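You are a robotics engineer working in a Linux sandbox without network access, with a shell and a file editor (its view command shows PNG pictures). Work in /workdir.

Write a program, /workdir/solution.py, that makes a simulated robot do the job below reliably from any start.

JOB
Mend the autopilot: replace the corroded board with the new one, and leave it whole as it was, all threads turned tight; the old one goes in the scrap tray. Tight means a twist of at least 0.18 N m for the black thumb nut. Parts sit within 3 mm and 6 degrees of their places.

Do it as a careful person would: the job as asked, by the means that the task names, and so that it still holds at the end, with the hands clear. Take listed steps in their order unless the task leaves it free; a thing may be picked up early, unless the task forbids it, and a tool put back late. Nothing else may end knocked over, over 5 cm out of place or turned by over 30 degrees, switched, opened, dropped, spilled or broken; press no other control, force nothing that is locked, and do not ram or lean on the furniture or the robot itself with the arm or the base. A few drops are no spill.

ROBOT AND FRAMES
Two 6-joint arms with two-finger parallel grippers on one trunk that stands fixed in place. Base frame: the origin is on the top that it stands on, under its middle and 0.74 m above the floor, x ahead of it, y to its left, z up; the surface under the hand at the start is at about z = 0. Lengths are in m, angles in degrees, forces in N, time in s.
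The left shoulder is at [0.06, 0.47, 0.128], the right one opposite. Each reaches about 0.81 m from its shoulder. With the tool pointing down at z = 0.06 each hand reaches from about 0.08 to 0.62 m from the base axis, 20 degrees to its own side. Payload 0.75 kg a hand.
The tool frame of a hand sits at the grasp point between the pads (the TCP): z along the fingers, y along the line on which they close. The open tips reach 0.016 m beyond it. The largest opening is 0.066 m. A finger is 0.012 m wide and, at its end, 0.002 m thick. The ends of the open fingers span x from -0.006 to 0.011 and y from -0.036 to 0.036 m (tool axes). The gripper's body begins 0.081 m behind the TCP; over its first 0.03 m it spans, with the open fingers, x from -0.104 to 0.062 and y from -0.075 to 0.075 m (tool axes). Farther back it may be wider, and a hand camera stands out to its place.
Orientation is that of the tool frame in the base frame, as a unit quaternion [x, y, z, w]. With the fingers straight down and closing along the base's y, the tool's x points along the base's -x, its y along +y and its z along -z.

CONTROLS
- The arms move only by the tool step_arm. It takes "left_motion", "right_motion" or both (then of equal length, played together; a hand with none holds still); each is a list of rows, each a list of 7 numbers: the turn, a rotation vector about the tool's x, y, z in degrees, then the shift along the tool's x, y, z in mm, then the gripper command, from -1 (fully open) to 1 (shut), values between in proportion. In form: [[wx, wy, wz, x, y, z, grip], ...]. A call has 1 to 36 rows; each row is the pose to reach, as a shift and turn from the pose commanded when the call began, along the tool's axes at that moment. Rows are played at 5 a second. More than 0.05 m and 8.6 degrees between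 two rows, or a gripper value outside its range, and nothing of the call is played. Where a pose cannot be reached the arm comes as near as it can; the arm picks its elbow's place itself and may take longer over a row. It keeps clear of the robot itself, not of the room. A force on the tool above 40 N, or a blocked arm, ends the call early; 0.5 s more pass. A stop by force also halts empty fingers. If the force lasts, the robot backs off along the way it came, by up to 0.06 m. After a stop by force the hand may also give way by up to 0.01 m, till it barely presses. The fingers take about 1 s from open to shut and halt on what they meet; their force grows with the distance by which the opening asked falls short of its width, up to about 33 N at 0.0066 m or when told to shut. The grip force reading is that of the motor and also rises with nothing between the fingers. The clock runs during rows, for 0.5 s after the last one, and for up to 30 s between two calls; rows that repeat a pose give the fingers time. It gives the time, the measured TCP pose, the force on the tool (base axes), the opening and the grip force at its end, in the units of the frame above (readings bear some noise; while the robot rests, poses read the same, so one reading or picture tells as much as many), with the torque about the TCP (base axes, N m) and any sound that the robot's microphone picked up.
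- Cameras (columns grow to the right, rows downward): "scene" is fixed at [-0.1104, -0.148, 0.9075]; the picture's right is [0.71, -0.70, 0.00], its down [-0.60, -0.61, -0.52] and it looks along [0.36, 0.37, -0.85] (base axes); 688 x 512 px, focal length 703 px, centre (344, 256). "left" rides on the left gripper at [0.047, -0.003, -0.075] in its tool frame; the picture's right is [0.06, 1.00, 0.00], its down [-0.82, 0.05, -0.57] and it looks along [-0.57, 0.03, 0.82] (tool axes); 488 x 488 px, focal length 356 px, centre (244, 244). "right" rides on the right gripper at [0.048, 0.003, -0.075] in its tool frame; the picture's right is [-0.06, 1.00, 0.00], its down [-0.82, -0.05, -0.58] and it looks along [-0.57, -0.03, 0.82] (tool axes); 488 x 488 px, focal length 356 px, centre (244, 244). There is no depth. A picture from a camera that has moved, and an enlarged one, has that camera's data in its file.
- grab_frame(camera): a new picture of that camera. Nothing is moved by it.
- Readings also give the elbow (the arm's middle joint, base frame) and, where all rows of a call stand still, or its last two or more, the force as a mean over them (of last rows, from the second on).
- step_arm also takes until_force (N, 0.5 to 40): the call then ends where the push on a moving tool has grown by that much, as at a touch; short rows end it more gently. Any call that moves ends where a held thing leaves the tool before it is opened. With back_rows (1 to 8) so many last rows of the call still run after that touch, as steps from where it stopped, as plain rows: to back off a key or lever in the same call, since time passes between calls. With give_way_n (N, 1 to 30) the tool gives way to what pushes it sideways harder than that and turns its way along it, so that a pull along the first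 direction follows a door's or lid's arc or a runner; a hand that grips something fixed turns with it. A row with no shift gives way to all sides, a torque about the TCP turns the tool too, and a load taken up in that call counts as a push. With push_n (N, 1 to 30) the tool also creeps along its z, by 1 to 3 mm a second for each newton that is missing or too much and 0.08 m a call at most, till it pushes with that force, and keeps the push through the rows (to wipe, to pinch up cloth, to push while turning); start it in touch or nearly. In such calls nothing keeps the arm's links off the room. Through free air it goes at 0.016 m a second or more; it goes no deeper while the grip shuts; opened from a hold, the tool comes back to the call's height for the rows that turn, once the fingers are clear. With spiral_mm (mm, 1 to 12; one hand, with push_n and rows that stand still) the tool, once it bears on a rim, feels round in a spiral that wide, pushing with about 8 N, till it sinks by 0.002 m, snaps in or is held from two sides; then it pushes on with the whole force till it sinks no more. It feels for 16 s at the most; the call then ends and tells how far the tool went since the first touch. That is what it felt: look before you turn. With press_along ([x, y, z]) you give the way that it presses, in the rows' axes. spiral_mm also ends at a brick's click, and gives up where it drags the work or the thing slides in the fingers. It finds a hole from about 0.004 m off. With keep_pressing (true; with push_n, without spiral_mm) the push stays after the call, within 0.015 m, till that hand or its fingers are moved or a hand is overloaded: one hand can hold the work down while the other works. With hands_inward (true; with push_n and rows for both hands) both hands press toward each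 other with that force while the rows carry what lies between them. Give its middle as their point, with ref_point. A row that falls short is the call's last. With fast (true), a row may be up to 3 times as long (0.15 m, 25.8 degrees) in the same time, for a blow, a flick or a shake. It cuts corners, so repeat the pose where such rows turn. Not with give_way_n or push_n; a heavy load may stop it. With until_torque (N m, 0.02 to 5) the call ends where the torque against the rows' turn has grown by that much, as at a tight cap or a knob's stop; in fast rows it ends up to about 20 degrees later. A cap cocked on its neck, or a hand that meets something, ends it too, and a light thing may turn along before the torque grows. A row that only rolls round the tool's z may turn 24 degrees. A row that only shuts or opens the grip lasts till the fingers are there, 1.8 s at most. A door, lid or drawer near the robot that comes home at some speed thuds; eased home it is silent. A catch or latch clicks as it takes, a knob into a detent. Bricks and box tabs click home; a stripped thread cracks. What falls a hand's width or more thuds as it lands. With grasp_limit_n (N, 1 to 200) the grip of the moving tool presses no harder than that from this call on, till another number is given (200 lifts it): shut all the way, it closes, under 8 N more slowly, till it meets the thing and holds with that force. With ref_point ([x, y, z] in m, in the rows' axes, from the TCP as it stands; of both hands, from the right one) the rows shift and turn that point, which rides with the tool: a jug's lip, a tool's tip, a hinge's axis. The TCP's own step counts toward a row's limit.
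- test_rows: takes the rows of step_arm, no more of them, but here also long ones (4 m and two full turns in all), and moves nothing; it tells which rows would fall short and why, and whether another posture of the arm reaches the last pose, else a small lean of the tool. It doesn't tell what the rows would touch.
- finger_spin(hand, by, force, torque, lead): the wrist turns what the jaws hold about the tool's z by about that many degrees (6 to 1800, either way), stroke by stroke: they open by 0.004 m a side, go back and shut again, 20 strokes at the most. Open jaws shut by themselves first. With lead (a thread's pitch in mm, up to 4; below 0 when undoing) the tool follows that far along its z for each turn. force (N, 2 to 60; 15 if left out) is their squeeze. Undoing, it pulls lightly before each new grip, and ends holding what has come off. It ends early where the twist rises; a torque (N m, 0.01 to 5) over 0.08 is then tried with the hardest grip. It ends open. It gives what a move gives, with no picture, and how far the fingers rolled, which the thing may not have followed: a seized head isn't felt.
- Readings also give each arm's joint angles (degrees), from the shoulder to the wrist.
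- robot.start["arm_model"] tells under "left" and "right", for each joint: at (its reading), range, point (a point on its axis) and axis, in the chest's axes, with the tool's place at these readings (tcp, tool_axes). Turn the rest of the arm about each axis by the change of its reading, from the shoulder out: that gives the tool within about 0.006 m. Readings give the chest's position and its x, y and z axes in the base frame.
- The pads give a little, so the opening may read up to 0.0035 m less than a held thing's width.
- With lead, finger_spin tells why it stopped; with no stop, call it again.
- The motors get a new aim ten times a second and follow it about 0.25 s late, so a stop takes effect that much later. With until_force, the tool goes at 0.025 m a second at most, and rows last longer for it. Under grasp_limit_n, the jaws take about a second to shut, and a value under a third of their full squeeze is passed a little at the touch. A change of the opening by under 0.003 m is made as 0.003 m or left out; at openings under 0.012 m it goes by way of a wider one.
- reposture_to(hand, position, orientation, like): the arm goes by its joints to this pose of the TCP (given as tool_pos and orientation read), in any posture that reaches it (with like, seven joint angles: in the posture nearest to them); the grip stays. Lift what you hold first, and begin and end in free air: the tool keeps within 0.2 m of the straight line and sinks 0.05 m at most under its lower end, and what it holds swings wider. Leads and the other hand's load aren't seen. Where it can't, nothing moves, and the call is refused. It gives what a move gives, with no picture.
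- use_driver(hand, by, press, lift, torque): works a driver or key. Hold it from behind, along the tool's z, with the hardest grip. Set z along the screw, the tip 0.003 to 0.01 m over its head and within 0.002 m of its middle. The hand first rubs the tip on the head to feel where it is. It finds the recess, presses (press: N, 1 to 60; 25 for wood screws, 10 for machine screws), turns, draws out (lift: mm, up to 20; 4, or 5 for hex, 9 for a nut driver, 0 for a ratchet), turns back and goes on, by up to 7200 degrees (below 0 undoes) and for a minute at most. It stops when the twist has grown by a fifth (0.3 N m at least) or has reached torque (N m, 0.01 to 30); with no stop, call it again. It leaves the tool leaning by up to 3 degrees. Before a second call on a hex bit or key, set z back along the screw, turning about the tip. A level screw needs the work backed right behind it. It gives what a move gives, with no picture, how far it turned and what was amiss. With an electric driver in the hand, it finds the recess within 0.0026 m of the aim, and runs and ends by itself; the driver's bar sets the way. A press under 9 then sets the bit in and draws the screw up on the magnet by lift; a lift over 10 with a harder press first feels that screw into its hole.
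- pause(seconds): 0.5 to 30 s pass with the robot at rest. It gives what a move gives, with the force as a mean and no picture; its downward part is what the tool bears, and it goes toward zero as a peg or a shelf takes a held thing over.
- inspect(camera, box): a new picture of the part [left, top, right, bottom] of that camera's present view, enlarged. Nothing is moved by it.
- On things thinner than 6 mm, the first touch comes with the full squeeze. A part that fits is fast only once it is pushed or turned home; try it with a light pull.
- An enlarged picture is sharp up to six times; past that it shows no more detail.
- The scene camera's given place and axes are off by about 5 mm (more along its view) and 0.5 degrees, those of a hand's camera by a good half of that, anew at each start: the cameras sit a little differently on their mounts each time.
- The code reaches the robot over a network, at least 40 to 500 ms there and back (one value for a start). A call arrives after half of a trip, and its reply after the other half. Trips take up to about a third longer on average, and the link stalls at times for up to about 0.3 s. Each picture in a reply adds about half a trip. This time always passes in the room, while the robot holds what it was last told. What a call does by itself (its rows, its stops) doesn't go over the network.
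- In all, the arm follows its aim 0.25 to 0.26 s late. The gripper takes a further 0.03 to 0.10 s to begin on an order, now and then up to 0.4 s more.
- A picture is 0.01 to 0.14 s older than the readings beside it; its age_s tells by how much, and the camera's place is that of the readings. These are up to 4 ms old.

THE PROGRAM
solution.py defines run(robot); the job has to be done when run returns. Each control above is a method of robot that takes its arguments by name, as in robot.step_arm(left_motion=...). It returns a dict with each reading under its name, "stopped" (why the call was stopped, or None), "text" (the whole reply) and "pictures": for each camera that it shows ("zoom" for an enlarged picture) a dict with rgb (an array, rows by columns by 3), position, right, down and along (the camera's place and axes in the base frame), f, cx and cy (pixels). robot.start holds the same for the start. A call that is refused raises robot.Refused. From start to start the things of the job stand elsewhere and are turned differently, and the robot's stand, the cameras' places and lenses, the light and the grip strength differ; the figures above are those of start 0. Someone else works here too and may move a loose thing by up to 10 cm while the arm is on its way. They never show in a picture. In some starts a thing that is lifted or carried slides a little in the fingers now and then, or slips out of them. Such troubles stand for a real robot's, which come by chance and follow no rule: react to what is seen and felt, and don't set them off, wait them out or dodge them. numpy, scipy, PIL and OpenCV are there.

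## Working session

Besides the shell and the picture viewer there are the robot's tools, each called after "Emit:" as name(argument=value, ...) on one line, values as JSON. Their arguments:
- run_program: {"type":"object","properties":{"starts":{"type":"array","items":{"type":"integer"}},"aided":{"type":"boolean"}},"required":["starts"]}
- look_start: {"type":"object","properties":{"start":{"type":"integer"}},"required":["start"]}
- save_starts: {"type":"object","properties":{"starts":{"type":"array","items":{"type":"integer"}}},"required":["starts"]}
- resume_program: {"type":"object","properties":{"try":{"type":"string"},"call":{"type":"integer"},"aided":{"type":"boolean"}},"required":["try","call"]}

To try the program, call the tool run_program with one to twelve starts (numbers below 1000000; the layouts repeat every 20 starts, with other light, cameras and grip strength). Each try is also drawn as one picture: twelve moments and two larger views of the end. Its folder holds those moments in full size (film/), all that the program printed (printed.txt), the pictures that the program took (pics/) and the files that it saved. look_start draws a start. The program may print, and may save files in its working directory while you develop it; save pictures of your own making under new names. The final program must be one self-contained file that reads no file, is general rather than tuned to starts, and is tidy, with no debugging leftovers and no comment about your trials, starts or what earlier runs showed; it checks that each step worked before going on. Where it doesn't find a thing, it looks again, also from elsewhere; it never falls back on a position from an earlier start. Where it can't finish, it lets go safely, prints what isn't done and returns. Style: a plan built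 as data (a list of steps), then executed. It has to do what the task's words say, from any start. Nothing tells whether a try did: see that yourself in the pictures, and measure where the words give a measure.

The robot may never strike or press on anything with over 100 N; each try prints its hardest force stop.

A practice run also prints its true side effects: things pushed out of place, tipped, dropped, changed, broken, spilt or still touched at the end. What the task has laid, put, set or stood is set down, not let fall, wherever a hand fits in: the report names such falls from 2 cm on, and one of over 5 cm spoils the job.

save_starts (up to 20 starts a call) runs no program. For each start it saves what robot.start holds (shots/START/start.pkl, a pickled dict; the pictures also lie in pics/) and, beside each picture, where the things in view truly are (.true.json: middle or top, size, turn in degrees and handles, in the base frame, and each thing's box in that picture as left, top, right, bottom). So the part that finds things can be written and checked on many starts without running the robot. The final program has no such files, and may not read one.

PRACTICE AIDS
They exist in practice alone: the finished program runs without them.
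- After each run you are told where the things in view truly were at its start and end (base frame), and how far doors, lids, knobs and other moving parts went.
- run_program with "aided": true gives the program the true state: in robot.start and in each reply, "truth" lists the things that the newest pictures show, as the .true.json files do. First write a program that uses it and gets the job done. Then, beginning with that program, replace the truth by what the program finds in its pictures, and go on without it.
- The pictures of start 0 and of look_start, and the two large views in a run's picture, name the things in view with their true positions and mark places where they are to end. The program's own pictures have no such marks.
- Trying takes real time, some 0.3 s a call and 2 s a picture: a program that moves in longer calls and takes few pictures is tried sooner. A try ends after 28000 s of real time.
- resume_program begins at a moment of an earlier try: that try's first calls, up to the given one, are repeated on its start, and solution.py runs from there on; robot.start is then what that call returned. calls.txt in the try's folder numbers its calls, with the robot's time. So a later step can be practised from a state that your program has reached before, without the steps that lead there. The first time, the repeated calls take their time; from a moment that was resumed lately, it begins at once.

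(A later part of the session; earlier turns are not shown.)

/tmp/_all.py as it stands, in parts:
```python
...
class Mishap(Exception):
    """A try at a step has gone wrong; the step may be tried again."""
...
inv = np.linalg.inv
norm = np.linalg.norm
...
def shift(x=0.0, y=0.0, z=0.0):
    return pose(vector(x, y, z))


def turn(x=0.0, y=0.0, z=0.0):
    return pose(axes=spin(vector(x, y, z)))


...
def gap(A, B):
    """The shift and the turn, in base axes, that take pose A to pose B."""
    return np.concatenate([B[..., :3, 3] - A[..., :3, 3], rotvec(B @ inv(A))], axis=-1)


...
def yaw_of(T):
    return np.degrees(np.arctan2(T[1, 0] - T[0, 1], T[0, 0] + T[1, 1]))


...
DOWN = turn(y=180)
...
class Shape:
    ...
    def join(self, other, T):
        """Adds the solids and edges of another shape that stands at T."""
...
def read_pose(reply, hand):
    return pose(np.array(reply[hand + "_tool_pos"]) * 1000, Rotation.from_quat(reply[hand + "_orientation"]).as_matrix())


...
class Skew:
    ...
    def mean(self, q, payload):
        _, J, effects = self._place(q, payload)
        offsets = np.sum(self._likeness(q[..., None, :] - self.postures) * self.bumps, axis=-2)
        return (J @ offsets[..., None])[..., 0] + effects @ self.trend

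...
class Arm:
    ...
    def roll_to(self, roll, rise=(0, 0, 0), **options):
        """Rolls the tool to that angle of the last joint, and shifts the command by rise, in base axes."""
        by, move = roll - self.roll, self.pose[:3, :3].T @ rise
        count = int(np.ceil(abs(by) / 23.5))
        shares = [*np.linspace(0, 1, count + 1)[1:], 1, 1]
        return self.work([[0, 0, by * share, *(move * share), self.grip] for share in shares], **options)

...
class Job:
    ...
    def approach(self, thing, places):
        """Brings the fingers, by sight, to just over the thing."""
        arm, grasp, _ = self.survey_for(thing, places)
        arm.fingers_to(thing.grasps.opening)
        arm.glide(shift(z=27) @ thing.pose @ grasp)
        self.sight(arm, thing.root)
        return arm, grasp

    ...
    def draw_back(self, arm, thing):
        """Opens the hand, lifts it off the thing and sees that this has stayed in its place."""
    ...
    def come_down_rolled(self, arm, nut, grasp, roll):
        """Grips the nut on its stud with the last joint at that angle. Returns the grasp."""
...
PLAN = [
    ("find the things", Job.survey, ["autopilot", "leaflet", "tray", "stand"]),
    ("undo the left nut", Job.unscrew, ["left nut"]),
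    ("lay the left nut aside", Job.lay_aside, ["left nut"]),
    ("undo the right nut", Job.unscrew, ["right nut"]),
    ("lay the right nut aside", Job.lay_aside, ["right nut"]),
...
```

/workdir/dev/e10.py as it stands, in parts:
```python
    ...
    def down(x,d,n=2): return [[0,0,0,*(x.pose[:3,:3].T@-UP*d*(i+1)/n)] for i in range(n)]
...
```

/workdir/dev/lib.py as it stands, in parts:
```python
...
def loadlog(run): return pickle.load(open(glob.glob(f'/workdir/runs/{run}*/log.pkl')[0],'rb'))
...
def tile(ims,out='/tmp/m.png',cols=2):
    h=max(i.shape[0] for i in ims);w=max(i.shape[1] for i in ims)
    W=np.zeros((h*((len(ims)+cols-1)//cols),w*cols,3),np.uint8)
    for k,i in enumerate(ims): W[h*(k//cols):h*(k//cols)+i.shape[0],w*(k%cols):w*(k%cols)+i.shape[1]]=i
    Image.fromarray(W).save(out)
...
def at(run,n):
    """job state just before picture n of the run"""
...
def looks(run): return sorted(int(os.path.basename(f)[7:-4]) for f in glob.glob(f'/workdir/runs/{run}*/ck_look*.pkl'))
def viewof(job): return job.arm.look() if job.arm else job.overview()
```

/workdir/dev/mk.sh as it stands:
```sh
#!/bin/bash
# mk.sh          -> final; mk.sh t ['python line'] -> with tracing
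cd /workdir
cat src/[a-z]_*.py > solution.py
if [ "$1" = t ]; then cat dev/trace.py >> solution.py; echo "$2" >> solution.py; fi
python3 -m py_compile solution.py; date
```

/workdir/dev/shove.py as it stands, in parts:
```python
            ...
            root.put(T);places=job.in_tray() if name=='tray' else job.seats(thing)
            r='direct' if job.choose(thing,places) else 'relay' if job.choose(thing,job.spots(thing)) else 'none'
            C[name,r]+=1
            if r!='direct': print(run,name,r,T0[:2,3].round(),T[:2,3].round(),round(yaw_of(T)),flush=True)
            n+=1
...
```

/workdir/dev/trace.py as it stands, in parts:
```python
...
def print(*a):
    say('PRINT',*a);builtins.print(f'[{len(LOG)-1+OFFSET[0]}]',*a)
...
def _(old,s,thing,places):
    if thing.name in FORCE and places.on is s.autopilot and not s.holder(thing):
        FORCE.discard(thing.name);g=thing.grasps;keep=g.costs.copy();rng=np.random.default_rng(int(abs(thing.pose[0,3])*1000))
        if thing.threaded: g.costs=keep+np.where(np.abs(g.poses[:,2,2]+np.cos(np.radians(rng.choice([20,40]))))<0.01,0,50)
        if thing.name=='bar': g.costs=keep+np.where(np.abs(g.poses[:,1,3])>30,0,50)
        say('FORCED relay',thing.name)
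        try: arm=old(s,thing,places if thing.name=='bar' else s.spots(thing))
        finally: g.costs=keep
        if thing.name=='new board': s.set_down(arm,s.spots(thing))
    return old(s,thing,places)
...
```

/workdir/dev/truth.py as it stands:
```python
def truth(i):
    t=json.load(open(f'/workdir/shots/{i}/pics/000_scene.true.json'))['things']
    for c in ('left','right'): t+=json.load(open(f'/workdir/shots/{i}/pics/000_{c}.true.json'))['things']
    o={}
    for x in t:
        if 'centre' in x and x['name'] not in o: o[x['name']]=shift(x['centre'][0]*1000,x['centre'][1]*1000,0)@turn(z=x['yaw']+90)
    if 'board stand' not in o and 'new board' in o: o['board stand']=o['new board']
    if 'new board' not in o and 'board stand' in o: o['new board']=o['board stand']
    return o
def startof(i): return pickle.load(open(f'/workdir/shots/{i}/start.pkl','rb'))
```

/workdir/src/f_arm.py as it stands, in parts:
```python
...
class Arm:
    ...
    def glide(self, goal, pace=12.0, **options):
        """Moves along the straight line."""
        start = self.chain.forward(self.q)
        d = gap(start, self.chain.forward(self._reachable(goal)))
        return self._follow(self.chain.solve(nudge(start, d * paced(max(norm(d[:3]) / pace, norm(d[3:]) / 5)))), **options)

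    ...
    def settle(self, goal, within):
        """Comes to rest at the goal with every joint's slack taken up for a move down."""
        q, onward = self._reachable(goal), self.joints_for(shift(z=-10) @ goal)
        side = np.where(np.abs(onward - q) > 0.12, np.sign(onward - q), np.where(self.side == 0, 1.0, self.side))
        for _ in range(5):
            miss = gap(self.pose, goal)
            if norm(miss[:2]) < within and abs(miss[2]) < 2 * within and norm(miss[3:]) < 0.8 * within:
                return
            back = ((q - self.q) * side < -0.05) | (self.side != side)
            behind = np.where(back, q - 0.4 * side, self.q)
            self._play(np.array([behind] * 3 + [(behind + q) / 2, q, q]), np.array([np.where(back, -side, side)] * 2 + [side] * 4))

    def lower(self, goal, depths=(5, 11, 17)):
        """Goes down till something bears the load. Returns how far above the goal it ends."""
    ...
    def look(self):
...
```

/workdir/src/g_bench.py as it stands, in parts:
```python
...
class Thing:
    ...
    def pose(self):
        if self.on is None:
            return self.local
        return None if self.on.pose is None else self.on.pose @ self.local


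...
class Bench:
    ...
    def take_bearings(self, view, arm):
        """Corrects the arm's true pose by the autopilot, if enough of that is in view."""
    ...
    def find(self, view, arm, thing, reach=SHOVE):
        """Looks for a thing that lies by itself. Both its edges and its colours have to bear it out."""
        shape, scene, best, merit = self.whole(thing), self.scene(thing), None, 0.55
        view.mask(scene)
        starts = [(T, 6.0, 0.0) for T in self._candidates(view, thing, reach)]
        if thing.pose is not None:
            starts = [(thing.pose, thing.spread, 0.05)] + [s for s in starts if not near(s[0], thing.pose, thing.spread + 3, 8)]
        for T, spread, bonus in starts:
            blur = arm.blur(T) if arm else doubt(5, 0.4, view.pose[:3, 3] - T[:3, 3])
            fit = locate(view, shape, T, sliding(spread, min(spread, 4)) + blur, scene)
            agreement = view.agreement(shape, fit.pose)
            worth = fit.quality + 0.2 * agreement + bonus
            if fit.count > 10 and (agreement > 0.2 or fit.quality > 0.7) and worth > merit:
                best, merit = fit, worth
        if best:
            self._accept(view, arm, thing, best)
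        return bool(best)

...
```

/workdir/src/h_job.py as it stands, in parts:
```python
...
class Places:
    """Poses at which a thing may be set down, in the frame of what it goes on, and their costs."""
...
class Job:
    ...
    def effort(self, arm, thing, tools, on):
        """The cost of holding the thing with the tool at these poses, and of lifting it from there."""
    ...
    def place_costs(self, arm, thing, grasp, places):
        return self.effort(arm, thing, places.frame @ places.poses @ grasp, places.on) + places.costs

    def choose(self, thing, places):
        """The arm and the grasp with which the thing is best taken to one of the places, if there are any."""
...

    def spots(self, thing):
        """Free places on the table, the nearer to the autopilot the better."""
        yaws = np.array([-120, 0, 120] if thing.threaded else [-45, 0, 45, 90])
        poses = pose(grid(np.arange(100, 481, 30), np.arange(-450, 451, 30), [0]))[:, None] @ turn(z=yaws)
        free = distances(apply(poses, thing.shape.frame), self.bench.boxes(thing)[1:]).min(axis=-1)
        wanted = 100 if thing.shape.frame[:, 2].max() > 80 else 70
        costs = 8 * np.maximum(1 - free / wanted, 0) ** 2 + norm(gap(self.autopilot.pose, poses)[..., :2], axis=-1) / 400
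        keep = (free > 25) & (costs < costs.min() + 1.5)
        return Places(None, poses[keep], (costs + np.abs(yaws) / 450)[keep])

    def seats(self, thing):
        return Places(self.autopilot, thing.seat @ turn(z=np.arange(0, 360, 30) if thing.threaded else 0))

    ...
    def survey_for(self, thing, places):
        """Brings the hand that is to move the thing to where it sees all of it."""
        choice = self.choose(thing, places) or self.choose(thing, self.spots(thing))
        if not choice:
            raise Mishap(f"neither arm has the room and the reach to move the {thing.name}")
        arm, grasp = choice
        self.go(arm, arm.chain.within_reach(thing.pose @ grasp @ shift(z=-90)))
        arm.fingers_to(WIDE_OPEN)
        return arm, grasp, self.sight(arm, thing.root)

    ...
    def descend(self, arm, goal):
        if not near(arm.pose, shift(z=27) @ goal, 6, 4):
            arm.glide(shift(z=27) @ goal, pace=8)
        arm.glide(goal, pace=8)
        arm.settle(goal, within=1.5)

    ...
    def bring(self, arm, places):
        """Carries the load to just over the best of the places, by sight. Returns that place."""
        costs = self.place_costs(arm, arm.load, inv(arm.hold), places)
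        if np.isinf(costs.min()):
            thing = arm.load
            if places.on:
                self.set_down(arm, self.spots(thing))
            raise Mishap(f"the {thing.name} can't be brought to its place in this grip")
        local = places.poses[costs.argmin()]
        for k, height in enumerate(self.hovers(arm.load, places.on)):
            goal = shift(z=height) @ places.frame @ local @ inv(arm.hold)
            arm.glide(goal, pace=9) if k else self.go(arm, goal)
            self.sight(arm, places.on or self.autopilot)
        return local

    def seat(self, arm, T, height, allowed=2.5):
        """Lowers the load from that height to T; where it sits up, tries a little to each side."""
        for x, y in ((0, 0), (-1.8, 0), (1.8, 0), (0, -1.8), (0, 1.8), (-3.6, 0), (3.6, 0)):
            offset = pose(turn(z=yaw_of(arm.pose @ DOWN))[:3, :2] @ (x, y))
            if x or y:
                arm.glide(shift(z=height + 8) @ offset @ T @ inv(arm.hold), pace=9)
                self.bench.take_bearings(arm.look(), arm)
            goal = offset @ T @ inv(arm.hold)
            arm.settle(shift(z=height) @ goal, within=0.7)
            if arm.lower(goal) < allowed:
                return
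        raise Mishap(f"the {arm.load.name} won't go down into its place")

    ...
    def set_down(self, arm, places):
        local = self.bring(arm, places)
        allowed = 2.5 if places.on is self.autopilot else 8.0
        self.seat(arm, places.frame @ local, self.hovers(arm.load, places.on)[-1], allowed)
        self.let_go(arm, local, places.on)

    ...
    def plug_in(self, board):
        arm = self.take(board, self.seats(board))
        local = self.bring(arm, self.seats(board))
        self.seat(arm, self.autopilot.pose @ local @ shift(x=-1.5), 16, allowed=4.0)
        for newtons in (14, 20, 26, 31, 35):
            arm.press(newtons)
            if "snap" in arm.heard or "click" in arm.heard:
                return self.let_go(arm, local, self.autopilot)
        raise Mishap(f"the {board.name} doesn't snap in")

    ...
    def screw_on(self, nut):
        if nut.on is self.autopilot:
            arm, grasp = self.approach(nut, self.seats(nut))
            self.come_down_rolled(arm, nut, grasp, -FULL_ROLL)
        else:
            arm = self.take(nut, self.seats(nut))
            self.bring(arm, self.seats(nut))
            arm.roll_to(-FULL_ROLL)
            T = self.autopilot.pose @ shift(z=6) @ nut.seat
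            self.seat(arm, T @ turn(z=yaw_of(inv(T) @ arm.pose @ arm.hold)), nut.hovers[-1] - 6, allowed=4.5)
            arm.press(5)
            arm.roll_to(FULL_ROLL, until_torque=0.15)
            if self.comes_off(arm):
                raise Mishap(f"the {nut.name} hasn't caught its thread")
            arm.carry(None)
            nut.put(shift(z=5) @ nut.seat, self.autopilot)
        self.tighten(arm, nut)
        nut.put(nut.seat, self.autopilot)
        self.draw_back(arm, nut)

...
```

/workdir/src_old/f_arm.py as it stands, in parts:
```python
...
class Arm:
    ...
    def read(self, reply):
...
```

```bash
cd /workdir; cat > /tmp/t7.py <<'E'
exec(open('/workdir/dev/lib.py').read())
import re
out=[]
for d in sorted(glob.glob(f'/workdir/runs/{sys.argv[1]}_*')):
    run=os.path.basename(d);L=loadlog(run);name=''
    for l in open(d+'/trace.txt'):
        m=re.search(r'hold (.*?) \d',l)
        if m: name=m[1]
        m=re.search(r'\[(\d+)\]\s+lower from \[(.*?)\]',l)
        if not m: continue
        i=int(m[1]);miss=np.array(m[2].split(),float)
        def rows(i): 
            k=L[i][1];return np.array(k.get('left_motion') or k.get('right_motion')) if L[i][0]=='step_arm' else None
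        hand='left' if 'left_motion' in L[i][1] else 'right'
        while 'until_force' in L[i][1]: i-=1
        P=[];j=i
        while rows(j) is not None and len(rows(j))==6 and np.allclose(rows(j)[0],rows(j)[1]): P.append(read_pose(L[j][2],hand)[:3,3]);j-=1
        if not P: continue
        h=min((45,112,31,16,15),key=lambda h:abs(h-miss[2]))
        E=np.array(P[::-1])-P[0]+miss[:3]-(0,0,h)
        out.append((name,E))
        if len(E)>=5: print(run[-2:],name,hand,m[1],*E.round(1))
import collections
print(collections.Counter(len(E) for n,E in out))
for k in range(5):
    A=np.array([E[k] for n,E in out if len(E)>k]);print(k,len(A),A.mean(0),A.std(0),np.median(np.abs(A),axis=0))
E
OMP_NUM_THREADS=1 python3 /tmp/t7.py 021 | cut -c1-150
```

```text
40 new board right 192 [ 1.2 -0.2 -4.5] [-0.1 -0.4  1.8] [-0.3 -0.9 -0.2] [-0.7 -0.4 -1.1] [-0.3  0.9 -0.8]
40 cover right 267 [-0.6  0.  -1.7] [-1.   0.5 -0.1] [ 0.7  0.9 -1.5] [ 2.1 -0.1 -8.7] [ 0.5 -0.2 -6. ]
40 cover right 280 [ 1.7 -1.1  2. ] [ 0.7  1.1 -0.9] [ 0.7  1.  -5.4] [-0.1  0.4 -2.2] [-1.8  0.   2.6]
40 cover right 288 [ 0.7  1.2 -4.2] [-1.4  0.  -4. ] [0.5 0.7 1. ] [-1.1  1.1  0.7] [-0.1  0.5  0.9]
40 left nut left 389 [ 0.6 -0.2 -4.2] [-1.   1.  -1.2] [ 1.3  0.  -0.1] [ 1.  -0.2  0. ] [ 0.8  0.  -0.9]
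45 cover left 121 [ 1.8 -0.  -4.2] [ 1.1 -0.8 -4.4] [ 0.6  0.3 -4.7] [-0.4  0.8 -3.8] [-1.1 -1.3  0.8]
45 right nut right 304 [-0.7 -0.7  0.1] [-0.2 -0.6 -2.5] [ 1.  -0.1 -1. ] [ 0.  -2.1 -3. ] [0.6 0.2 0.3]
45 left nut left 407 [-1.  -1.1 -2.2] [-0.3 -1.5 -1.9] [-0.6 -0.6 -1.1] [-0.6 -0.6 -1.6] [-0.1 -0.1 -0.5]
52 left nut left 52 [ 0.5 -1.  -0.5] [ 0.1 -0.4 -2.1] [-0.3  1.2 -0.3] [ 0.4  1.5 -1.3] [ 0.8 -0.4 -0.5]
52 new board right 193 [1.4 0.2 0.3] [-1.4 -0.1 -0.6] [-0.6 -1.  -1.5] [ 0.8 -0.7  0.5] [-1.   1.3 -0.9]
52 right nut right 281 [-1.5 -1.9 -1.2] [1.3 0.3 0.8] [0.2 0.8 0.4] [-1.   0.6  0.7] [0.  0.  1.4]
52 right nut right 307 [ 0.9 -0.8  0.5] [-0.5  1.  -0.2] [ 0.1 -0.8 -0.9] [ 0.3  0.1 -2.5] [-0.1  0.6  0.2]
53 cover left 258 [1.  2.7 1.4] [ 0.5  1.2 -1.1] [ 0.4  1.2 -0.3] [0.4 0.9 0.1] [-0.2 -1.4  1.2]
53 right nut right 304 [-0.4  0.2  2.1] [ 0.7 -0.2  1.5] [ 0.2  0.1 -2.7] [-0.4  0.6  1.4] [-0.3  0.4 -1.6]
54 cover left 124 [ 0.6  0.  -4.5] [-0.3  0.2 -3.1] [ 1.3  0.9 -3.3] [ 0.8  0.1 -1.8] [-0.6 -0.4 -0.5]
54 left nut left 349 [-0.5  0.5 -0.8] [ 0.9 -0.3  0. ] [ 0.3  1.4 -1.2] [-0.8 -0.2 -0.3] [-0.1  0.4 -0.8]
55 bar left 232 [ 0.2  1.  -1.7] [-0.5 -0.2 -1.2] [-0.9  0.4  0.4] [-0.7  1.  -1.3] [ 0.4 -1.2 -0.1]
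55 cover right 255 [-0.5 -1.   4.2] [ 2.4 -0.2  0.8] [-0.4  0.9  0. ] [-0.5 -0.3  2.2] [-0.4  0.6 -0.1]
55 right nut right 300 [-1.2 -1.5 -0. ] [-0.5  0.7  2.1] [ 0.1 -0.5  1.8] [ 0.9  0.1 -0.1] [-0.1  0.  -0.6]
56 cover right 124 [-0.3  1.1 -0. ] [ 0.3  0.8 -0.4] [ 0.3 -0.8 -0.2] [-0.5  2.   0.5] [-0.2  0.6 -0.3]
56 bar left 149 [-0.7 -1.1 -1.5] [-0.4  0.4 -1.8] [ 1.   0.2 -0.2] [-0.6 -0.7  0.3] [-0.9 -0.6 -0.1]
56 new board right 234 [1.6 0.3 3.3] [ 0.6 -0.4  0.7] [-0.  -1.2 -1.9] [ 0.3 -0.8 -1.6] [ 0.4  0.5 -0.2]
57 old board left 172 [ 1.7  0.5 -1.3] [0.7 0.3 2.1] [-0.3  1.7 -1.1] [-0.6  1.5 -0.4] [ 1.  -1.1  0.2]
57 new board right 198 [ 0.5  2.5 -0.7] [-1.   1.4  0.9] [ 0.1  1.3 -0. ] [ 0.4  1.  -0.5] [0.  0.2 0.1]
57 new board right 226 [ 0.6 -1.5 -5.1] [-1.2 -0.9 -2.3] [-1.2 -0.8 -2.1] [-0.5 -0.2 -1.7] [0.5 1.6 2.9]
57 new board right 239 [ 0.2 -0.8  1. ] [ 1.6 -0.4  5.2] [0.2 1.3 4.5] [0.4 1.2 4. ] [-0.5  0.9  2.5]
57 bar left 267 [-2.1  0.7 -2.7] [ 0.5 -1.   2. ] [ 0.3 -1.   1. ] [ 1.3 -0.3 -0. ] [-0.4  1.2 -1.1]
57 cover right 291 [-0.5  1.5 -2.4] [ 1.4 -1.4 -3.4] [ 1.1  1.5 -1.5] [-0.2  1.  -1.5] [ 0.6 -0.6 -1.3]
57 right nut right 336 [ 0.5 -0.  -1.5] [-0.1  1.2  0.2] [ 0.1 -0.1 -1.4] [1.4 0.3 1.3] [-1.  -0.8 -1.4]
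57 left nut left 420 [1.1 0.1 0.3] [-0.4 -0.8 -0.8] [ 1.4 -0.7 -1.1] [ 0.2  1.3 -3. ] [ 0.   0.3 -0.7]
58 bar right 147 [-1.1 -0.2 -3.4] [ 0.5 -0.4 -0.9] [ 0.1 -0.7 -1.2] [-0.4 -0.6 -0.7] [-1.3 -0.1 -2.4]
58 new board right 214 [ 1.1 -0.3  3.2] [-0.1 -0.7 -1.9] [-0.  -1.2 -1.4] [-1.4  1.   2. ] [-0.2 -0.3 -0.2]
59 left nut left 54 [-1.7 -0.7  2.3] [1.4 0.  2. ] [0.7 0.1 1.8] [-0.8  0.2 -0.9] [-1.1  0.   1.1]
59 right nut right 108 [ 1.4 -0.5  0.7] [-0.6  1.3 -1.2] [-1.5  0.1 -0.1] [0.4 0.7 0.3] [-0.3 -1.  -0.5]
59 bar right 149 [ 1.1  0.3 -0.9] [ 0.1 -1.8 -4.2] [-1.1 -0.5 -1.7] [-0.6 -0.3 -2.1] [-0.7 -1.7 -1.5]
59 new board right 219 [-0.7  0.2 -0.8] [0.6 0.2 2.6] [-0.8  0.1  0.8] [ 0.3 -1.1 -1. ] [-0.7 -0.4 -2.3]
59 right nut right 288 [ 1.4 -0.3 -0.2] [ 1.2 -0.3 -1.7] [ 1.1 -0.1 -1.7] [ 0.3 -1.  -1.9] [-1.3 -1.7 -3.8]
59 left nut left 394 [-1.  -0.6 -4. ] [-0.2  0.7 -3.1] [-0.4  0.1  3.2] [-0.   0.8 -3.5] [-0.2 -0.2 -0.3]
62 new board right 218 [-3.7  1.7  1.1] [-2.   1.3  0.4] [-0.  -0.5 -0.4] [ 0.8 -1.2 -0.4] [-2.1  0.2 -2.9]
62 bar left 249 [ 0.2 -1.1  0.7] [ 0.4  0.8 -0. ] [-0.4  0.3 -2.8] [ 0.  -0.1 -2.7] [-0.5  1.2  0.9]
62 right nut right 302 [-0.   0.6 -1.5] [ 0.7 -0.3  0.1] [ 0.3 -0.7 -0.6] [ 0.4 -0.5 -1.9] [-0.3  0.3  0.9]
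67 new board right 193 [-2.4 -0.3 -0.1] [-0.1 -0.2  1.6] [-0.  -0.9 -1.1] [-0.2 -1.2 -1.6] [ 0.3 -1.1 -3.4]
67 cover left 285 [-0.5 -0.4 -7.1] [ 2.3  0.4 -1. ] [ 1.9  0.1 -1.7] [ 1.1 -0.1 -2. ] [ 0.7  0.1 -1.2]
67 left nut left 410 [ 0.6 -0.  -2.8] [-0.3  1.  -3. ] [ 0.9 -0.1 -0.9] [-1.1  1.3 -0.7] [0.5 0.8 0.5]
Counter({5: 44, 2: 39, 3: 31, 1: 28, 4: 26})
0 168 [ 0.    0.12 -0.79] [1.07 0.89 1.81] [0.6 0.6 0.9]
1 140 [ 0.04  0.03 -0.49] [0.75 0.7  1.35] [0.5 0.5 0.8]
2 101 [ 0.07  0.05 -0.44] [0.68 0.72 1.39] [0.4 0.5 0.8]
3 70 [ 0.01  0.08 -0.66] [0.62 0.72 1.64] [0.4  0.4  0.75]
4 44 [-0.25 -0.04 -0.46] [0.69 0.8  1.64] [0.5 0.5 0.9]
```

```bash
cd /workdir; awk '/STEP 10/,/STEP 11/' runs/021_start56/trace.txt | cut -c1-200 | head -18; cat > /tmp/t8.py <<'E'
exec(open('/workdir/dev/lib.py').read())
run='021_start56';ims=[]
for n in [n for n in looks(run) if 204<n<219]:
    job=at(run,n);v=viewof(job);ims.append(v.tone.astype(np.uint8));print(n)
tile(ims,cols=4)
E
OMP_NUM_THREADS=1 python3 /tmp/t8.py
```

```text
[185] STEP 10 plug in the new board t 463.9 wall 500
[186] FORCED relay new board
[186]   choose new board right lean 23 yaw 29
[188]   find stand right True 0.84,0.81/176 0.84,0.81/176 0.20,0.19/48 0.85,0.82/179 agr 1.00 [ 276.9 -264.8    0. ] 28 moved [ 0.6 -0.3 -0.2] err [ 0.  -0.4 -0.5] yaw -1 tilt 0
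[191]   find stand right True 0.78,0.77/220 0.78,0.77/221 0.16,0.13/52 0.13,0.11/37 agr 1.00 [ 276.5 -263.5    0. ] 29 moved [-0.4  1.3  0.2] err [-0.4  0.9 -0.5] yaw -0 tilt 0
[193]   lift new board miss [-0.6  0.2  0.   0.1 -0.2  0. ] op 10.7
[196]   hold new board 0.76,0.74/128 [-0.2 -0.6  0.2  0.5 -0.1 -0. ] err [-0.2  0.3 -0.6] yaw -0 tilt 0
[196]   bearings right False  [ 0.  0.  0. -0.  0.  0.] at [ 340.8 -150.8  115.6]
[200]   lower from [-0.6  0.3 45.3 -0.  -0.1  0. ] to [ 1.   0.2 -1.   0.  -0.5  0. ] push 7.5
[205]   find new board right True 0.82,0.78/88 0.81,0.78/86 0.82,0.79/89 0.22,0.20/26 agr 0.43 [ 343.  -150.3    0. ] 0 moved [ 3.  -0.3 -0. ] err [1.1 1.1 0. ] yaw -0 tilt 0
[205]   choose new board right lean 30 yaw 0
[207]   find new board right True 0.84,0.69/90 0.84,0.68/90 0.67,0.63/59 0.11,0.09/17 agr 0.62 [ 343.5 -150.7    0. ] 0 moved [ 0.5 -0.4  0.1] err [1.6 0.7 0. ] yaw 0 tilt 0
[210]   find new board right True 0.78,0.59/105 0.58,0.28/84 0.76,0.72/98 0.15,0.12/23 agr 0.14 [ 327.6 -149.7    0. ] 0 moved [-15.9   1.   -0.1] err [-14.3   1.7   0. ] yaw -0 tilt 0
[213]   lift new board miss [-0.9  0.7  0.7  0.4  0.1 -0.2] op 10.7
[216]   hold new board 0.46,0.42/73 0.46,0.45/75 0.75,0.71/117 [-13.4  -1.    6.8   0.8  -0.6  -0.6] err [ 0.8 -0.6 -1.2] yaw -1 tilt 1
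[216]   bearings right True 0.70,0.67/280 [ 0.3  0.1  0.1 -0.  -0.1  0. ] at [203.6  -2.5 172.1]
[218]   hold new board 0.76,0.74/118 [ 0.   0.1 -0.4 -0.  -0.1  0.2] err [0.9 1.1 0.2] yaw -1 tilt 1
[218]   bearings right True 0.68,0.62/303 [ 0.6 -0.8 -0.6 -0.1  0.  -0. ] at [191.5  -3.4 110.5]
205
207
210
216
218
```

View /tmp/m.png

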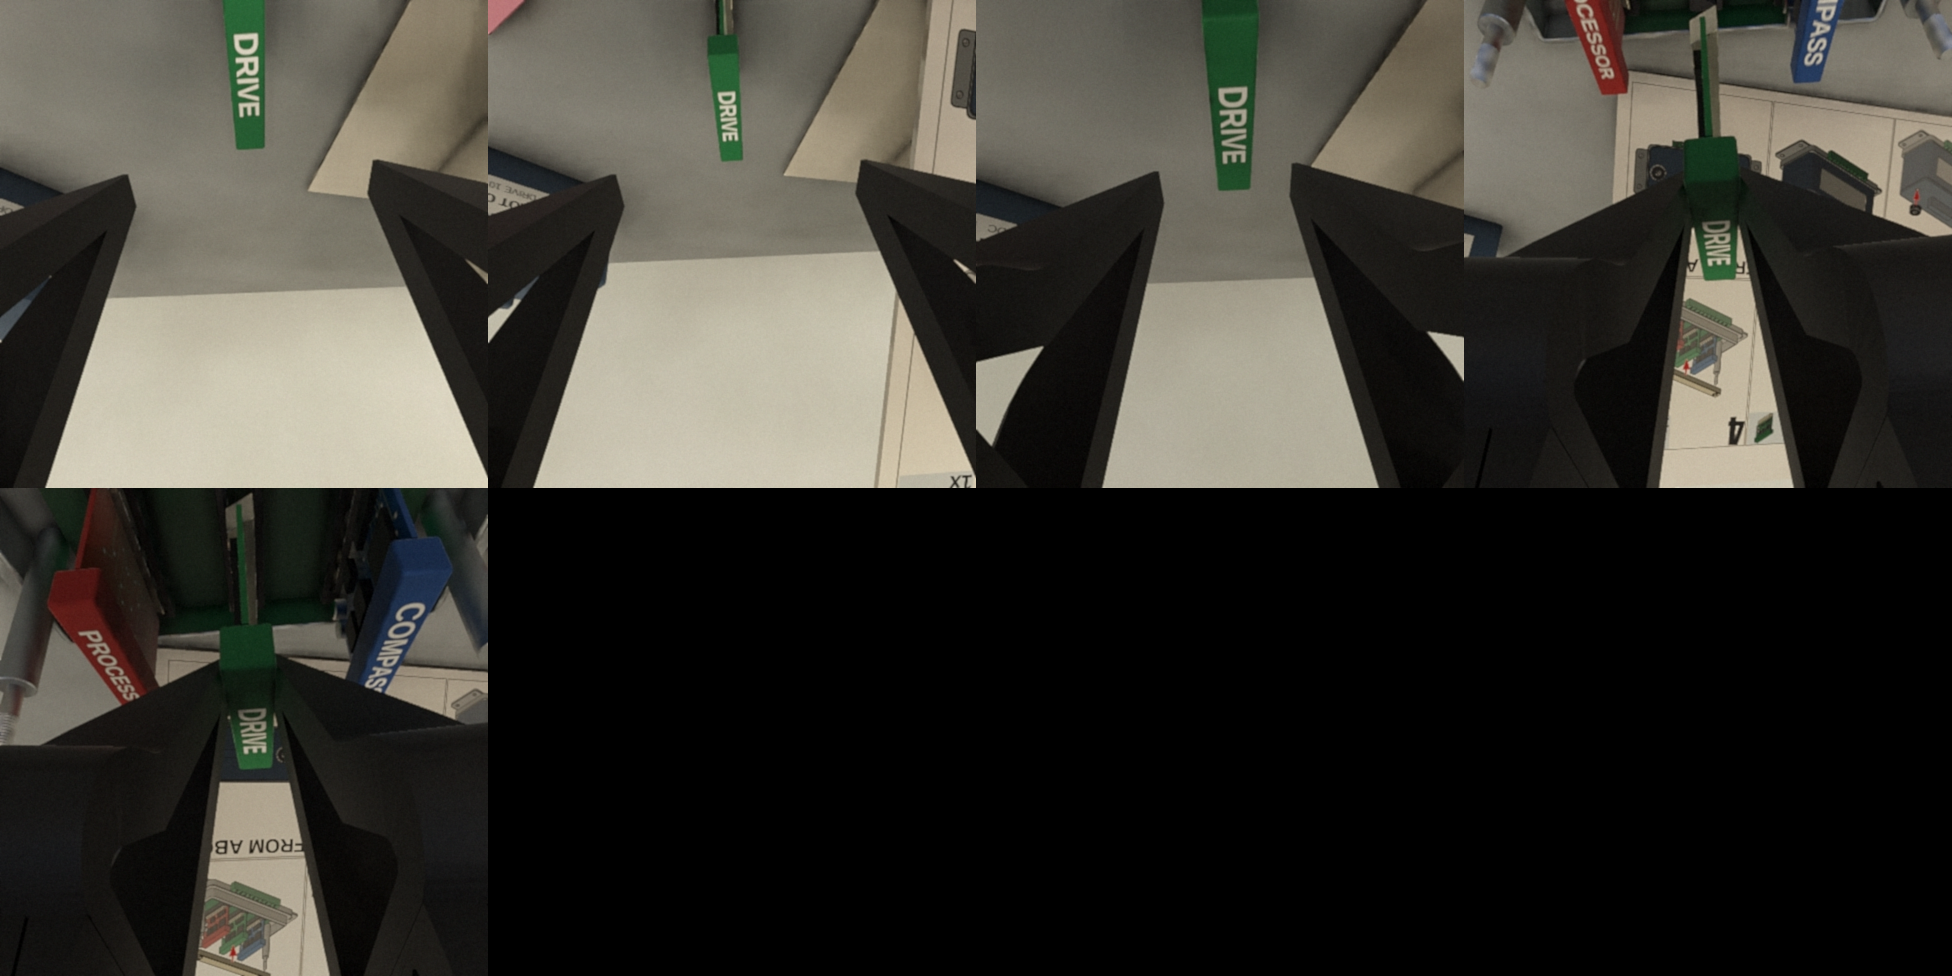

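```bash
cd /workdir; python3 - <<'E'
def rep(a,b):
    global s
    assert s.count(a)==1,a
    s=s.replace(a,b)
s=open('src/h_job.py').read()
rep('''    def spots(self, thing):
        """Free places on the table, the nearer to the autopilot the better."""''','''    def spots(self, thing, leeway=1.5):
        """Free places on the table, the nearer to the autopilot the better."""''')
rep("costs.min() + 1.5)","costs.min() + leeway)")
rep('''    def seats(self, thing):''','''    def stopovers(self, thing, places):
        """Free places on the table from which the thing can be taken on to one of the places."""
        spots = self.spots(thing, leeway=3.0)
        onward = np.full(len(spots.poses), np.inf)
        for arm in self.arms:
            for grasp, cost in zip(thing.grasps.poses, thing.grasps.costs):
                cost += self.place_costs(arm, thing, grasp, places).min()
                if np.isfinite(cost):
                    onward = np.minimum(onward, cost + self.effort(arm, thing, spots.poses @ grasp, None))
        best = np.argsort(spots.costs + onward)[:150]
        return Places(None, spots.poses[best], (spots.costs + onward)[best])

    def seats(self, thing):''')
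rep("self.choose(thing, self.spots(thing))","self.choose(thing, self.stopovers(thing, places))")
rep('''                self.set_down(arm, self.spots(thing))
            raise''','''                self.set_down(arm, self.stopovers(thing, places))
            raise''')
rep("self.autopilot.pose @ local @ shift(x=-1.5), 16, allowed=4.0)","self.autopilot.pose @ local, 14, allowed=4.0)")
rep(s[s.index('        for x, y in ((0, 0), (-1.8'):s.index('        raise Mishap(f"the {arm.load.name} won')],'''        for k, aside in enumerate(((0, 0), (0, 0), (-1.3, 0), (1.3, 0), (0, -1.2), (0, 1.2), (-2.6, 0), (2.6, 0))):
            offset = pose(turn(z=yaw_of(arm.pose @ DOWN))[:3, :2] @ aside)
            if k:
                arm.glide(shift(z=height + 8) @ offset @ T @ inv(arm.hold), pace=9)
                self.bench.take_bearings(arm.look(), arm)
            goal = offset @ T @ inv(arm.hold)
            arm.settle(shift(z=height) @ goal, within=max(allowed - 4, 0.6))
            if arm.lower(goal) < allowed:
                return
''')
rep("allowed=4.5)","allowed=4.5)")
rep("arm.settle(goal, within=1.5)","arm.settle(goal, within=1.2)")
open('src/h_job.py','w').write(s)
s=open('src/f_arm.py').read()
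rep('''        """Comes to rest at the goal with every joint's slack taken up for a move down."""''','''        """Comes to rest at the goal with every joint's slack taken up for a move down; it asks less with each try."""''')
rep('''        for _ in range(5):
            miss = gap(self.pose, goal)
            if norm(miss[:2]) < within and abs(miss[2]) < 2 * within and norm(miss[3:]) < 0.8 * within:''','''        for limit in within * 1.2 ** np.arange(7):
            miss = gap(self.pose, goal)
            if norm(miss[:2]) < limit and abs(miss[2]) < 1 + limit and norm(miss[3:]) < 0.8 * limit:''')
open('src/f_arm.py','w').write(s)
s=open('src/g_bench.py').read()
rep('''                best, merit = fit, worth
''','''                best, merit = fit, worth
                if bonus and fit.quality > 0.65:
                    break
''')
open('src/g_bench.py','w').write(s)
s=open('dev/trace.py').read()
rep("places if thing.name=='bar' else s.spots(thing))","places if thing.name=='bar' else s.stopovers(thing,places))")
rep("s.set_down(arm,s.spots(thing))","s.set_down(arm,s.stopovers(thing,places))")
open('dev/trace.py','w').write(s)
s=open('dev/shove.py').read()
rep("job.choose(thing,job.spots(thing))","job.choose(thing,job.stopovers(thing,places))")
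rep("if r!='direct': print","if r=='none': print")
open('dev/shove.py','w').write(s)
E
time (OMP_NUM_THREADS=1 python3 dev/shove.py 6 021_start5{2..7} > /tmp/o1 2>&1 & OMP_NUM_THREADS=1 python3 dev/shove.py 6 021_start{58,59,40,45,62,67} > /tmp/o2 2>&1; wait); cat /tmp/o1 /tmp/o2
```

```text
[(('bar', 'direct'), 34), (('bar', 'relay'), 2), (('cover', 'direct'), 36), (('left nut', 'direct'), 27), (('left nut', 'relay'), 9), (('right nut', 'direct'), 28), (('right nut', 'relay'), 8), (('stand', 'direct'), 33), (('stand', 'relay'), 3), (('tray', 'direct'), 35)]
[(('bar', 'direct'), 36), (('cover', 'direct'), 32), (('cover', 'relay'), 4), (('left nut', 'direct'), 26), (('left nut', 'relay'), 10), (('right nut', 'direct'), 27), (('right nut', 'relay'), 9), (('stand', 'direct'), 30), (('stand', 'relay'), 6), (('tray', 'direct'), 35)]
real	1m11.028s
user	2m4.069s
sys	0m2.117s
```

```bash
cd /workdir; bash dev/mk.sh t
```

```text
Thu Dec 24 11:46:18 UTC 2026
```

Emit:
run_program(starts=[60,61,63,64,65,66,68,69,70,71,72,73], aided=true)

```text
start 60: the program ran to its end; ended at 778 s after 348 calls; force stops 0; side effects: none; picture: runs/022_start60/film.png
truly, at the start (base frame, m): autopilot cover middle [0.36, 0.05, 0.07], turned -90.0 degrees; new board middle [0.283, -0.166, 0.038], turned -73.0 degrees; black thumb nut middle [0.36, 0.126, 0.112], turned -90.0 degrees; black thumb nut middle [0.36, -0.026, 0.112], turned -90.0 degrees; scrap tray top [0.276, 0.384, 0.004], turned -70.0 degrees; board stand middle [0.283, -0.166, 0.008], turned -73.0 degrees; scrap tray middle [0.276, 0.384, 0.018], turned -70.0 degrees; leaflet middle [0.602, 0.049, 0.133], turned -109.0 degrees
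truly, at the end (base frame, m): autopilot cover middle [0.36, 0.051, 0.07], turned -90.0 degrees; black thumb nut middle [0.36, 0.126, 0.112], turned 53.0 degrees; black thumb nut middle [0.36, -0.026, 0.112], turned -45.0 degrees; corroded board middle [0.276, 0.381, 0.037], turned -40.0 degrees; scrap tray top [0.276, 0.384, 0.004], turned -70.0 degrees; scrap tray middle [0.276, 0.384, 0.018], turned -70.0 degrees; board stand middle [0.283, -0.165, 0.008], turned -73.0 degrees

start 61: the program ran to its end; ended at 763 s after 347 calls; force stops 0; side effects: none; picture: runs/022_start61/film.png
truly, at the start (base frame, m): autopilot cover middle [0.31, 0.0, 0.07], turned -90.0 degrees; new board middle [0.241, -0.271, 0.038], turned -101.0 degrees; black thumb nut middle [0.31, 0.076, 0.112], turned -90.0 degrees; black thumb nut middle [0.31, -0.076, 0.112], turned -90.0 degrees; scrap tray top [0.133, 0.239, 0.004], turned -66.0 degrees; leaflet middle [0.52, -0.122, 0.133], turned -77.0 degrees; board stand middle [0.241, -0.271, 0.008], turned -101.0 degrees; scrap tray middle [0.133, 0.239, 0.018], turned -66.0 degrees
truly, at the end (base frame, m): autopilot cover middle [0.31, -0.001, 0.07], turned -90.0 degrees; black thumb nut middle [0.31, 0.076, 0.112], turned 20.0 degrees; black thumb nut middle [0.31, -0.076, 0.112], turned -49.0 degrees; corroded board middle [0.134, 0.237, 0.037], turned 128.0 degrees; scrap tray top [0.133, 0.239, 0.004], turned -66.0 degrees; board stand middle [0.241, -0.271, 0.008], turned -101.0 degrees; scrap tray middle [0.133, 0.239, 0.018], turned -66.0 degrees; leaflet middle [0.52, -0.122, 0.133], turned -77.0 degrees

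start 63: the program ran to its end; ended at 861 s after 341 calls; force stops 0; side effects: none; picture: runs/022_start63/film.png
truly, at the start (base frame, m): autopilot cover middle [0.31, 0.0, 0.07], turned -90.0 degrees; new board middle [0.175, -0.212, 0.038], turned -115.0 degrees; black thumb nut middle [0.31, 0.076, 0.112], turned -90.0 degrees; black thumb nut middle [0.31, -0.076, 0.112], turned -90.0 degrees; scrap tray top [0.153, 0.261, 0.004], turned -97.0 degrees; board stand middle [0.175, -0.212, 0.008], turned -115.0 degrees; scrap tray middle [0.153, 0.261, 0.018], turned -97.0 degrees; leaflet middle [0.572, -0.05, 0.133], turned -89.0 degrees
truly, at the end (base frame, m): autopilot cover middle [0.31, -0.001, 0.07], turned -90.0 degrees; black thumb nut middle [0.31, 0.076, 0.112], turned -45.0 degrees; black thumb nut middle [0.31, -0.076, 0.112], turned 9.0 degrees; corroded board middle [0.154, 0.263, 0.037], turned 128.0 degrees; scrap tray top [0.153, 0.261, 0.004], turned -97.0 degrees; scrap tray middle [0.153, 0.261, 0.018], turned -97.0 degrees; board stand middle [0.175, -0.212, 0.008], turned -115.0 degrees

start 64: the program ran to its end; ended at 872 s after 352 calls; force stops 0; side effects: none; picture: runs/022_start64/film.png
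truly, at the start (base frame, m): autopilot cover middle [0.36, 0.05, 0.07], turned -90.0 degrees; new board middle [0.288, -0.207, 0.038], turned -73.0 degrees; black thumb nut middle [0.36, 0.126, 0.112], turned -90.0 degrees; black thumb nut middle [0.36, -0.026, 0.112], turned -90.0 degrees; scrap tray top [0.247, 0.332, 0.004], turned -119.0 degrees; board stand middle [0.288, -0.207, 0.008], turned -73.0 degrees; scrap tray middle [0.247, 0.332, 0.018], turned -119.0 degrees; leaflet middle [0.587, 0.119, 0.133], turned -103.0 degrees
truly, at the end (base frame, m): autopilot cover middle [0.36, 0.051, 0.07], turned -90.0 degrees; black thumb nut middle [0.36, 0.126, 0.112], turned -32.0 degrees; black thumb nut middle [0.36, -0.026, 0.112], turned -82.0 degrees; corroded board middle [0.246, 0.332, 0.037], turned -44.0 degrees; scrap tray top [0.247, 0.332, 0.004], turned -119.0 degrees; scrap tray middle [0.247, 0.332, 0.018], turned -119.0 degrees; board stand middle [0.289, -0.209, 0.008], turned -73.0 degrees
[214]   the cover isn't where it was

start 65: the program ran to its end; ended at 938 s after 352 calls; force stops 0; side effects: none; picture: runs/022_start65/film.png
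truly, at the start (base frame, m): autopilot cover middle [0.36, 0.15, 0.07], turned -90.0 degrees; new board middle [0.271, -0.071, 0.038], turned -75.0 degrees; black thumb nut middle [0.36, 0.226, 0.112], turned -90.0 degrees; black thumb nut middle [0.36, 0.074, 0.112], turned -90.0 degrees; scrap tray top [0.253, 0.368, 0.004], turned -116.0 degrees; scrap tray middle [0.253, 0.368, 0.018], turned -116.0 degrees; leaflet middle [0.672, 0.186, 0.133], turned -82.0 degrees
truly, at the end (base frame, m): autopilot cover middle [0.361, 0.15, 0.07], turned -90.0 degrees; black thumb nut middle [0.36, 0.226, 0.112], turned -26.0 degrees; black thumb nut middle [0.36, 0.074, 0.112], turned -40.0 degrees; corroded board middle [0.253, 0.37, 0.037], turned 169.0 degrees; scrap tray top [0.253, 0.368, 0.004], turned -116.0 degrees; scrap tray middle [0.253, 0.368, 0.018], turned -116.0 degrees; board stand middle [0.271, -0.07, 0.008], turned -75.0 degrees

start 66: the program ran to its end; ended at 805 s after 348 calls; force stops 0; side effects: none; picture: runs/022_start66/film.png
truly, at the start (base frame, m): autopilot cover middle [0.31, 0.0, 0.07], turned -90.0 degrees; new board middle [0.238, -0.186, 0.038], turned -120.0 degrees; black thumb nut middle [0.31, 0.076, 0.112], turned -90.0 degrees; black thumb nut middle [0.31, -0.076, 0.112], turned -90.0 degrees; scrap tray top [0.215, 0.227, 0.004], turned -79.0 degrees; board stand middle [0.238, -0.186, 0.008], turned -120.0 degrees; scrap tray middle [0.215, 0.227, 0.018], turned -79.0 degrees; leaflet middle [0.584, -0.098, 0.133], turned -95.0 degrees
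truly, at the end (base frame, m): autopilot cover middle [0.31, -0.001, 0.07], turned -90.0 degrees; black thumb nut middle [0.31, 0.076, 0.112], turned -101.0 degrees; black thumb nut middle [0.31, -0.076, 0.112], turned 9.0 degrees; corroded board middle [0.217, 0.224, 0.037], turned 145.0 degrees; scrap tray top [0.215, 0.226, 0.004], turned -79.0 degrees; scrap tray middle [0.215, 0.226, 0.018], turned -79.0 degrees; board stand middle [0.238, -0.186, 0.008], turned -120.0 degrees

start 68: the program ran to its end; ended at 900 s after 355 calls; force stops 0; side effects: none; picture: runs/022_start68/film.png
truly, at the start (base frame, m): autopilot cover middle [0.31, 0.0, 0.07], turned -90.0 degrees; new board middle [0.155, -0.147, 0.038], turned -71.0 degrees; black thumb nut middle [0.31, 0.076, 0.112], turned -90.0 degrees; black thumb nut middle [0.31, -0.076, 0.112], turned -90.0 degrees; scrap tray top [0.097, 0.251, 0.004], turned -95.0 degrees; board stand middle [0.155, -0.147, 0.008], turned -71.0 degrees; leaflet middle [0.583, 0.085, 0.133], turned -96.0 degrees; scrap tray middle [0.097, 0.251, 0.018], turned -95.0 degrees
truly, at the end (base frame, m): autopilot cover middle [0.31, -0.001, 0.07], turned -90.0 degrees; black thumb nut middle [0.31, 0.076, 0.112], turned -107.0 degrees; black thumb nut middle [0.31, -0.076, 0.112], turned -77.0 degrees; corroded board middle [0.098, 0.251, 0.037], turned 115.0 degrees; scrap tray top [0.097, 0.251, 0.004], turned -95.0 degrees; scrap tray middle [0.097, 0.251, 0.018], turned -95.0 degrees; board stand middle [0.155, -0.148, 0.008], turned -71.0 degrees

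start 69: the program ran to its end; ended at 870 s after 359 calls; force stops 0; side effects: none; picture: runs/022_start69/film.png
truly, at the start (base frame, m): autopilot cover middle [0.31, 0.0, 0.07], turned -90.0 degrees; new board middle [0.306, -0.288, 0.038], turned -122.0 degrees; black thumb nut middle [0.31, 0.076, 0.112], turned -90.0 degrees; black thumb nut middle [0.31, -0.076, 0.112], turned -90.0 degrees; board stand middle [0.306, -0.288, 0.008], turned -122.0 degrees; leaflet middle [0.569, 0.094, 0.133], turned -97.0 degrees; scrap tray middle [0.279, 0.352, 0.018], turned -111.0 degrees
truly, at the end (base frame, m): autopilot cover middle [0.31, -0.001, 0.07], turned -90.0 degrees; black thumb nut middle [0.31, 0.076, 0.112], turned 16.0 degrees; black thumb nut middle [0.31, -0.076, 0.112], turned -55.0 degrees; corroded board middle [0.282, 0.348, 0.037], turned -50.0 degrees; scrap tray top [0.279, 0.352, 0.004], turned -111.0 degrees; scrap tray middle [0.279, 0.352, 0.018], turned -111.0 degrees; board stand middle [0.306, -0.288, 0.008], turned -122.0 degrees

start 70: the program ran to its end; ended at 882 s after 379 calls; force stops 0; side effects: none; picture: runs/022_start70/film.png
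truly, at the start (base frame, m): autopilot cover middle [0.36, 0.0, 0.07], turned -90.0 degrees; new board middle [0.32, -0.209, 0.038], turned -122.0 degrees; black thumb nut middle [0.36, 0.076, 0.112], turned -90.0 degrees; black thumb nut middle [0.36, -0.076, 0.112], turned -90.0 degrees; scrap tray top [0.337, 0.383, 0.004], turned -103.0 degrees; board stand middle [0.32, -0.209, 0.008], turned -122.0 degrees; leaflet middle [0.538, -0.008, 0.133], turned -95.0 degrees; scrap tray middle [0.337, 0.383, 0.018], turned -103.0 degrees
truly, at the end (base frame, m): autopilot cover middle [0.36, 0.0, 0.07], turned -90.0 degrees; black thumb nut middle [0.36, 0.076, 0.112], turned -52.0 degrees; black thumb nut middle [0.36, -0.076, 0.112], turned -81.0 degrees; corroded board middle [0.339, 0.384, 0.037], turned -163.0 degrees; scrap tray top [0.337, 0.383, 0.004], turned -103.0 degrees; scrap tray middle [0.337, 0.383, 0.018], turned -103.0 degrees; board stand middle [0.32, -0.209, 0.008], turned -122.0 degrees
[315]   the left nut isn't where it was

start 71: the program ran to its end; ended at 808 s after 336 calls; force stops 0; side effects: none; picture: runs/022_start71/film.png
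truly, at the start (base frame, m): autopilot cover middle [0.26, -0.05, 0.07], turned -90.0 degrees; new board middle [0.167, -0.295, 0.038], turned -53.0 degrees; black thumb nut middle [0.26, 0.026, 0.112], turned -90.0 degrees; black thumb nut middle [0.26, -0.126, 0.112], turned -90.0 degrees; scrap tray top [0.259, 0.256, 0.004], turned -110.0 degrees; leaflet middle [0.53, 0.078, 0.133], turned -109.0 degrees; scrap tray middle [0.259, 0.256, 0.018], turned -110.0 degrees; board stand middle [0.167, -0.295, 0.008], turned -53.0 degrees
truly, at the end (base frame, m): autopilot cover middle [0.261, -0.049, 0.07], turned -90.0 degrees; black thumb nut middle [0.26, 0.026, 0.112], turned -52.0 degrees; black thumb nut middle [0.26, -0.126, 0.112], turned -42.0 degrees; corroded board middle [0.259, 0.252, 0.037], turned 175.0 degrees; scrap tray top [0.259, 0.256, 0.004], turned -110.0 degrees; scrap tray middle [0.259, 0.256, 0.018], turned -110.0 degrees; board stand middle [0.166, -0.296, 0.008], turned -53.0 degrees

start 72: the program ran to its end; ended at 792 s after 343 calls; force stops 0; side effects: none; picture: runs/022_start72/film.png
truly, at the start (base frame, m): autopilot cover middle [0.31, 0.0, 0.07], turned -90.0 degrees; new board middle [0.148, -0.216, 0.038], turned -96.0 degrees; black thumb nut middle [0.31, 0.076, 0.112], turned -90.0 degrees; black thumb nut middle [0.31, -0.076, 0.112], turned -90.0 degrees; scrap tray top [0.22, 0.231, 0.004], turned -92.0 degrees; scrap tray middle [0.22, 0.231, 0.018], turned -92.0 degrees; leaflet middle [0.555, -0.021, 0.133], turned -110.0 degrees; board stand middle [0.148, -0.216, 0.008], turned -96.0 degrees
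truly, at the end (base frame, m): autopilot cover middle [0.31, 0.001, 0.07], turned -90.0 degrees; black thumb nut middle [0.31, 0.076, 0.112], turned -74.0 degrees; black thumb nut middle [0.31, -0.076, 0.112], turned -45.0 degrees; corroded board middle [0.22, 0.228, 0.037], turned -92.0 degrees; scrap tray top [0.22, 0.23, 0.004], turned -92.0 degrees; scrap tray middle [0.22, 0.23, 0.018], turned -92.0 degrees; board stand middle [0.148, -0.216, 0.008], turned -96.0 degrees

start 73: the program ran to its end; ended at 838 s after 351 calls; force stops 0; side effects: none; picture: runs/022_start73/film.png
truly, at the start (base frame, m): autopilot cover middle [0.36, 0.0, 0.07], turned -90.0 degrees; new board middle [0.198, -0.177, 0.038], turned -72.0 degrees; black thumb nut middle [0.36, 0.076, 0.112], turned -90.0 degrees; black thumb nut middle [0.36, -0.076, 0.112], turned -90.0 degrees; scrap tray top [0.162, 0.209, 0.004], turned -102.0 degrees; board stand middle [0.198, -0.177, 0.008], turned -72.0 degrees; scrap tray middle [0.162, 0.209, 0.018], turned -102.0 degrees; leaflet middle [0.6, -0.137, 0.133], turned -107.0 degrees
truly, at the end (base frame, m): autopilot cover middle [0.359, 0.0, 0.07], turned -90.0 degrees; black thumb nut middle [0.36, 0.076, 0.112], turned 51.0 degrees; black thumb nut middle [0.36, -0.076, 0.112], turned 66.0 degrees; corroded board middle [0.162, 0.208, 0.037], turned -101.0 degrees; scrap tray top [0.163, 0.208, 0.004], turned -102.0 degrees; board stand middle [0.198, -0.178, 0.008], turned -72.0 degrees; scrap tray middle [0.163, 0.208, 0.018], turned -102.0 degrees
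```

```bash
cd /workdir; grep "STEP 15" runs/022_start60/trace.txt; cat > /tmp/exp.py <<'E'
RESUME=("022_start60",15)
def probe(self,nut):
    arm,grasp=self.approach(nut,self.seats(nut))
    self.come_down_rolled(arm,nut,grasp,60)
    out=[]
    for k in range(14):
        arm.roll_to(arm.roll-3);out.append((round(arm.roll,1),round(arm.twist,2)))
    for k in range(2):
        arm.roll_to(arm.roll-20);out.append((round(arm.roll,1),round(arm.twist,2)))
    print(nut.name,' '.join(f'{a}:{b}' for a,b in out))
    self.draw_back(arm,nut)
PLAN[15:]=[('probe',probe,['left nut']),('probe',probe,['right nut'])]
E
bash dev/mk.sh t "$(cat /tmp/exp.py)"
```

```text
[345] STEP 15 take the hands clear t 767.5 wall 681
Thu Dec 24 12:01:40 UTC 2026
```

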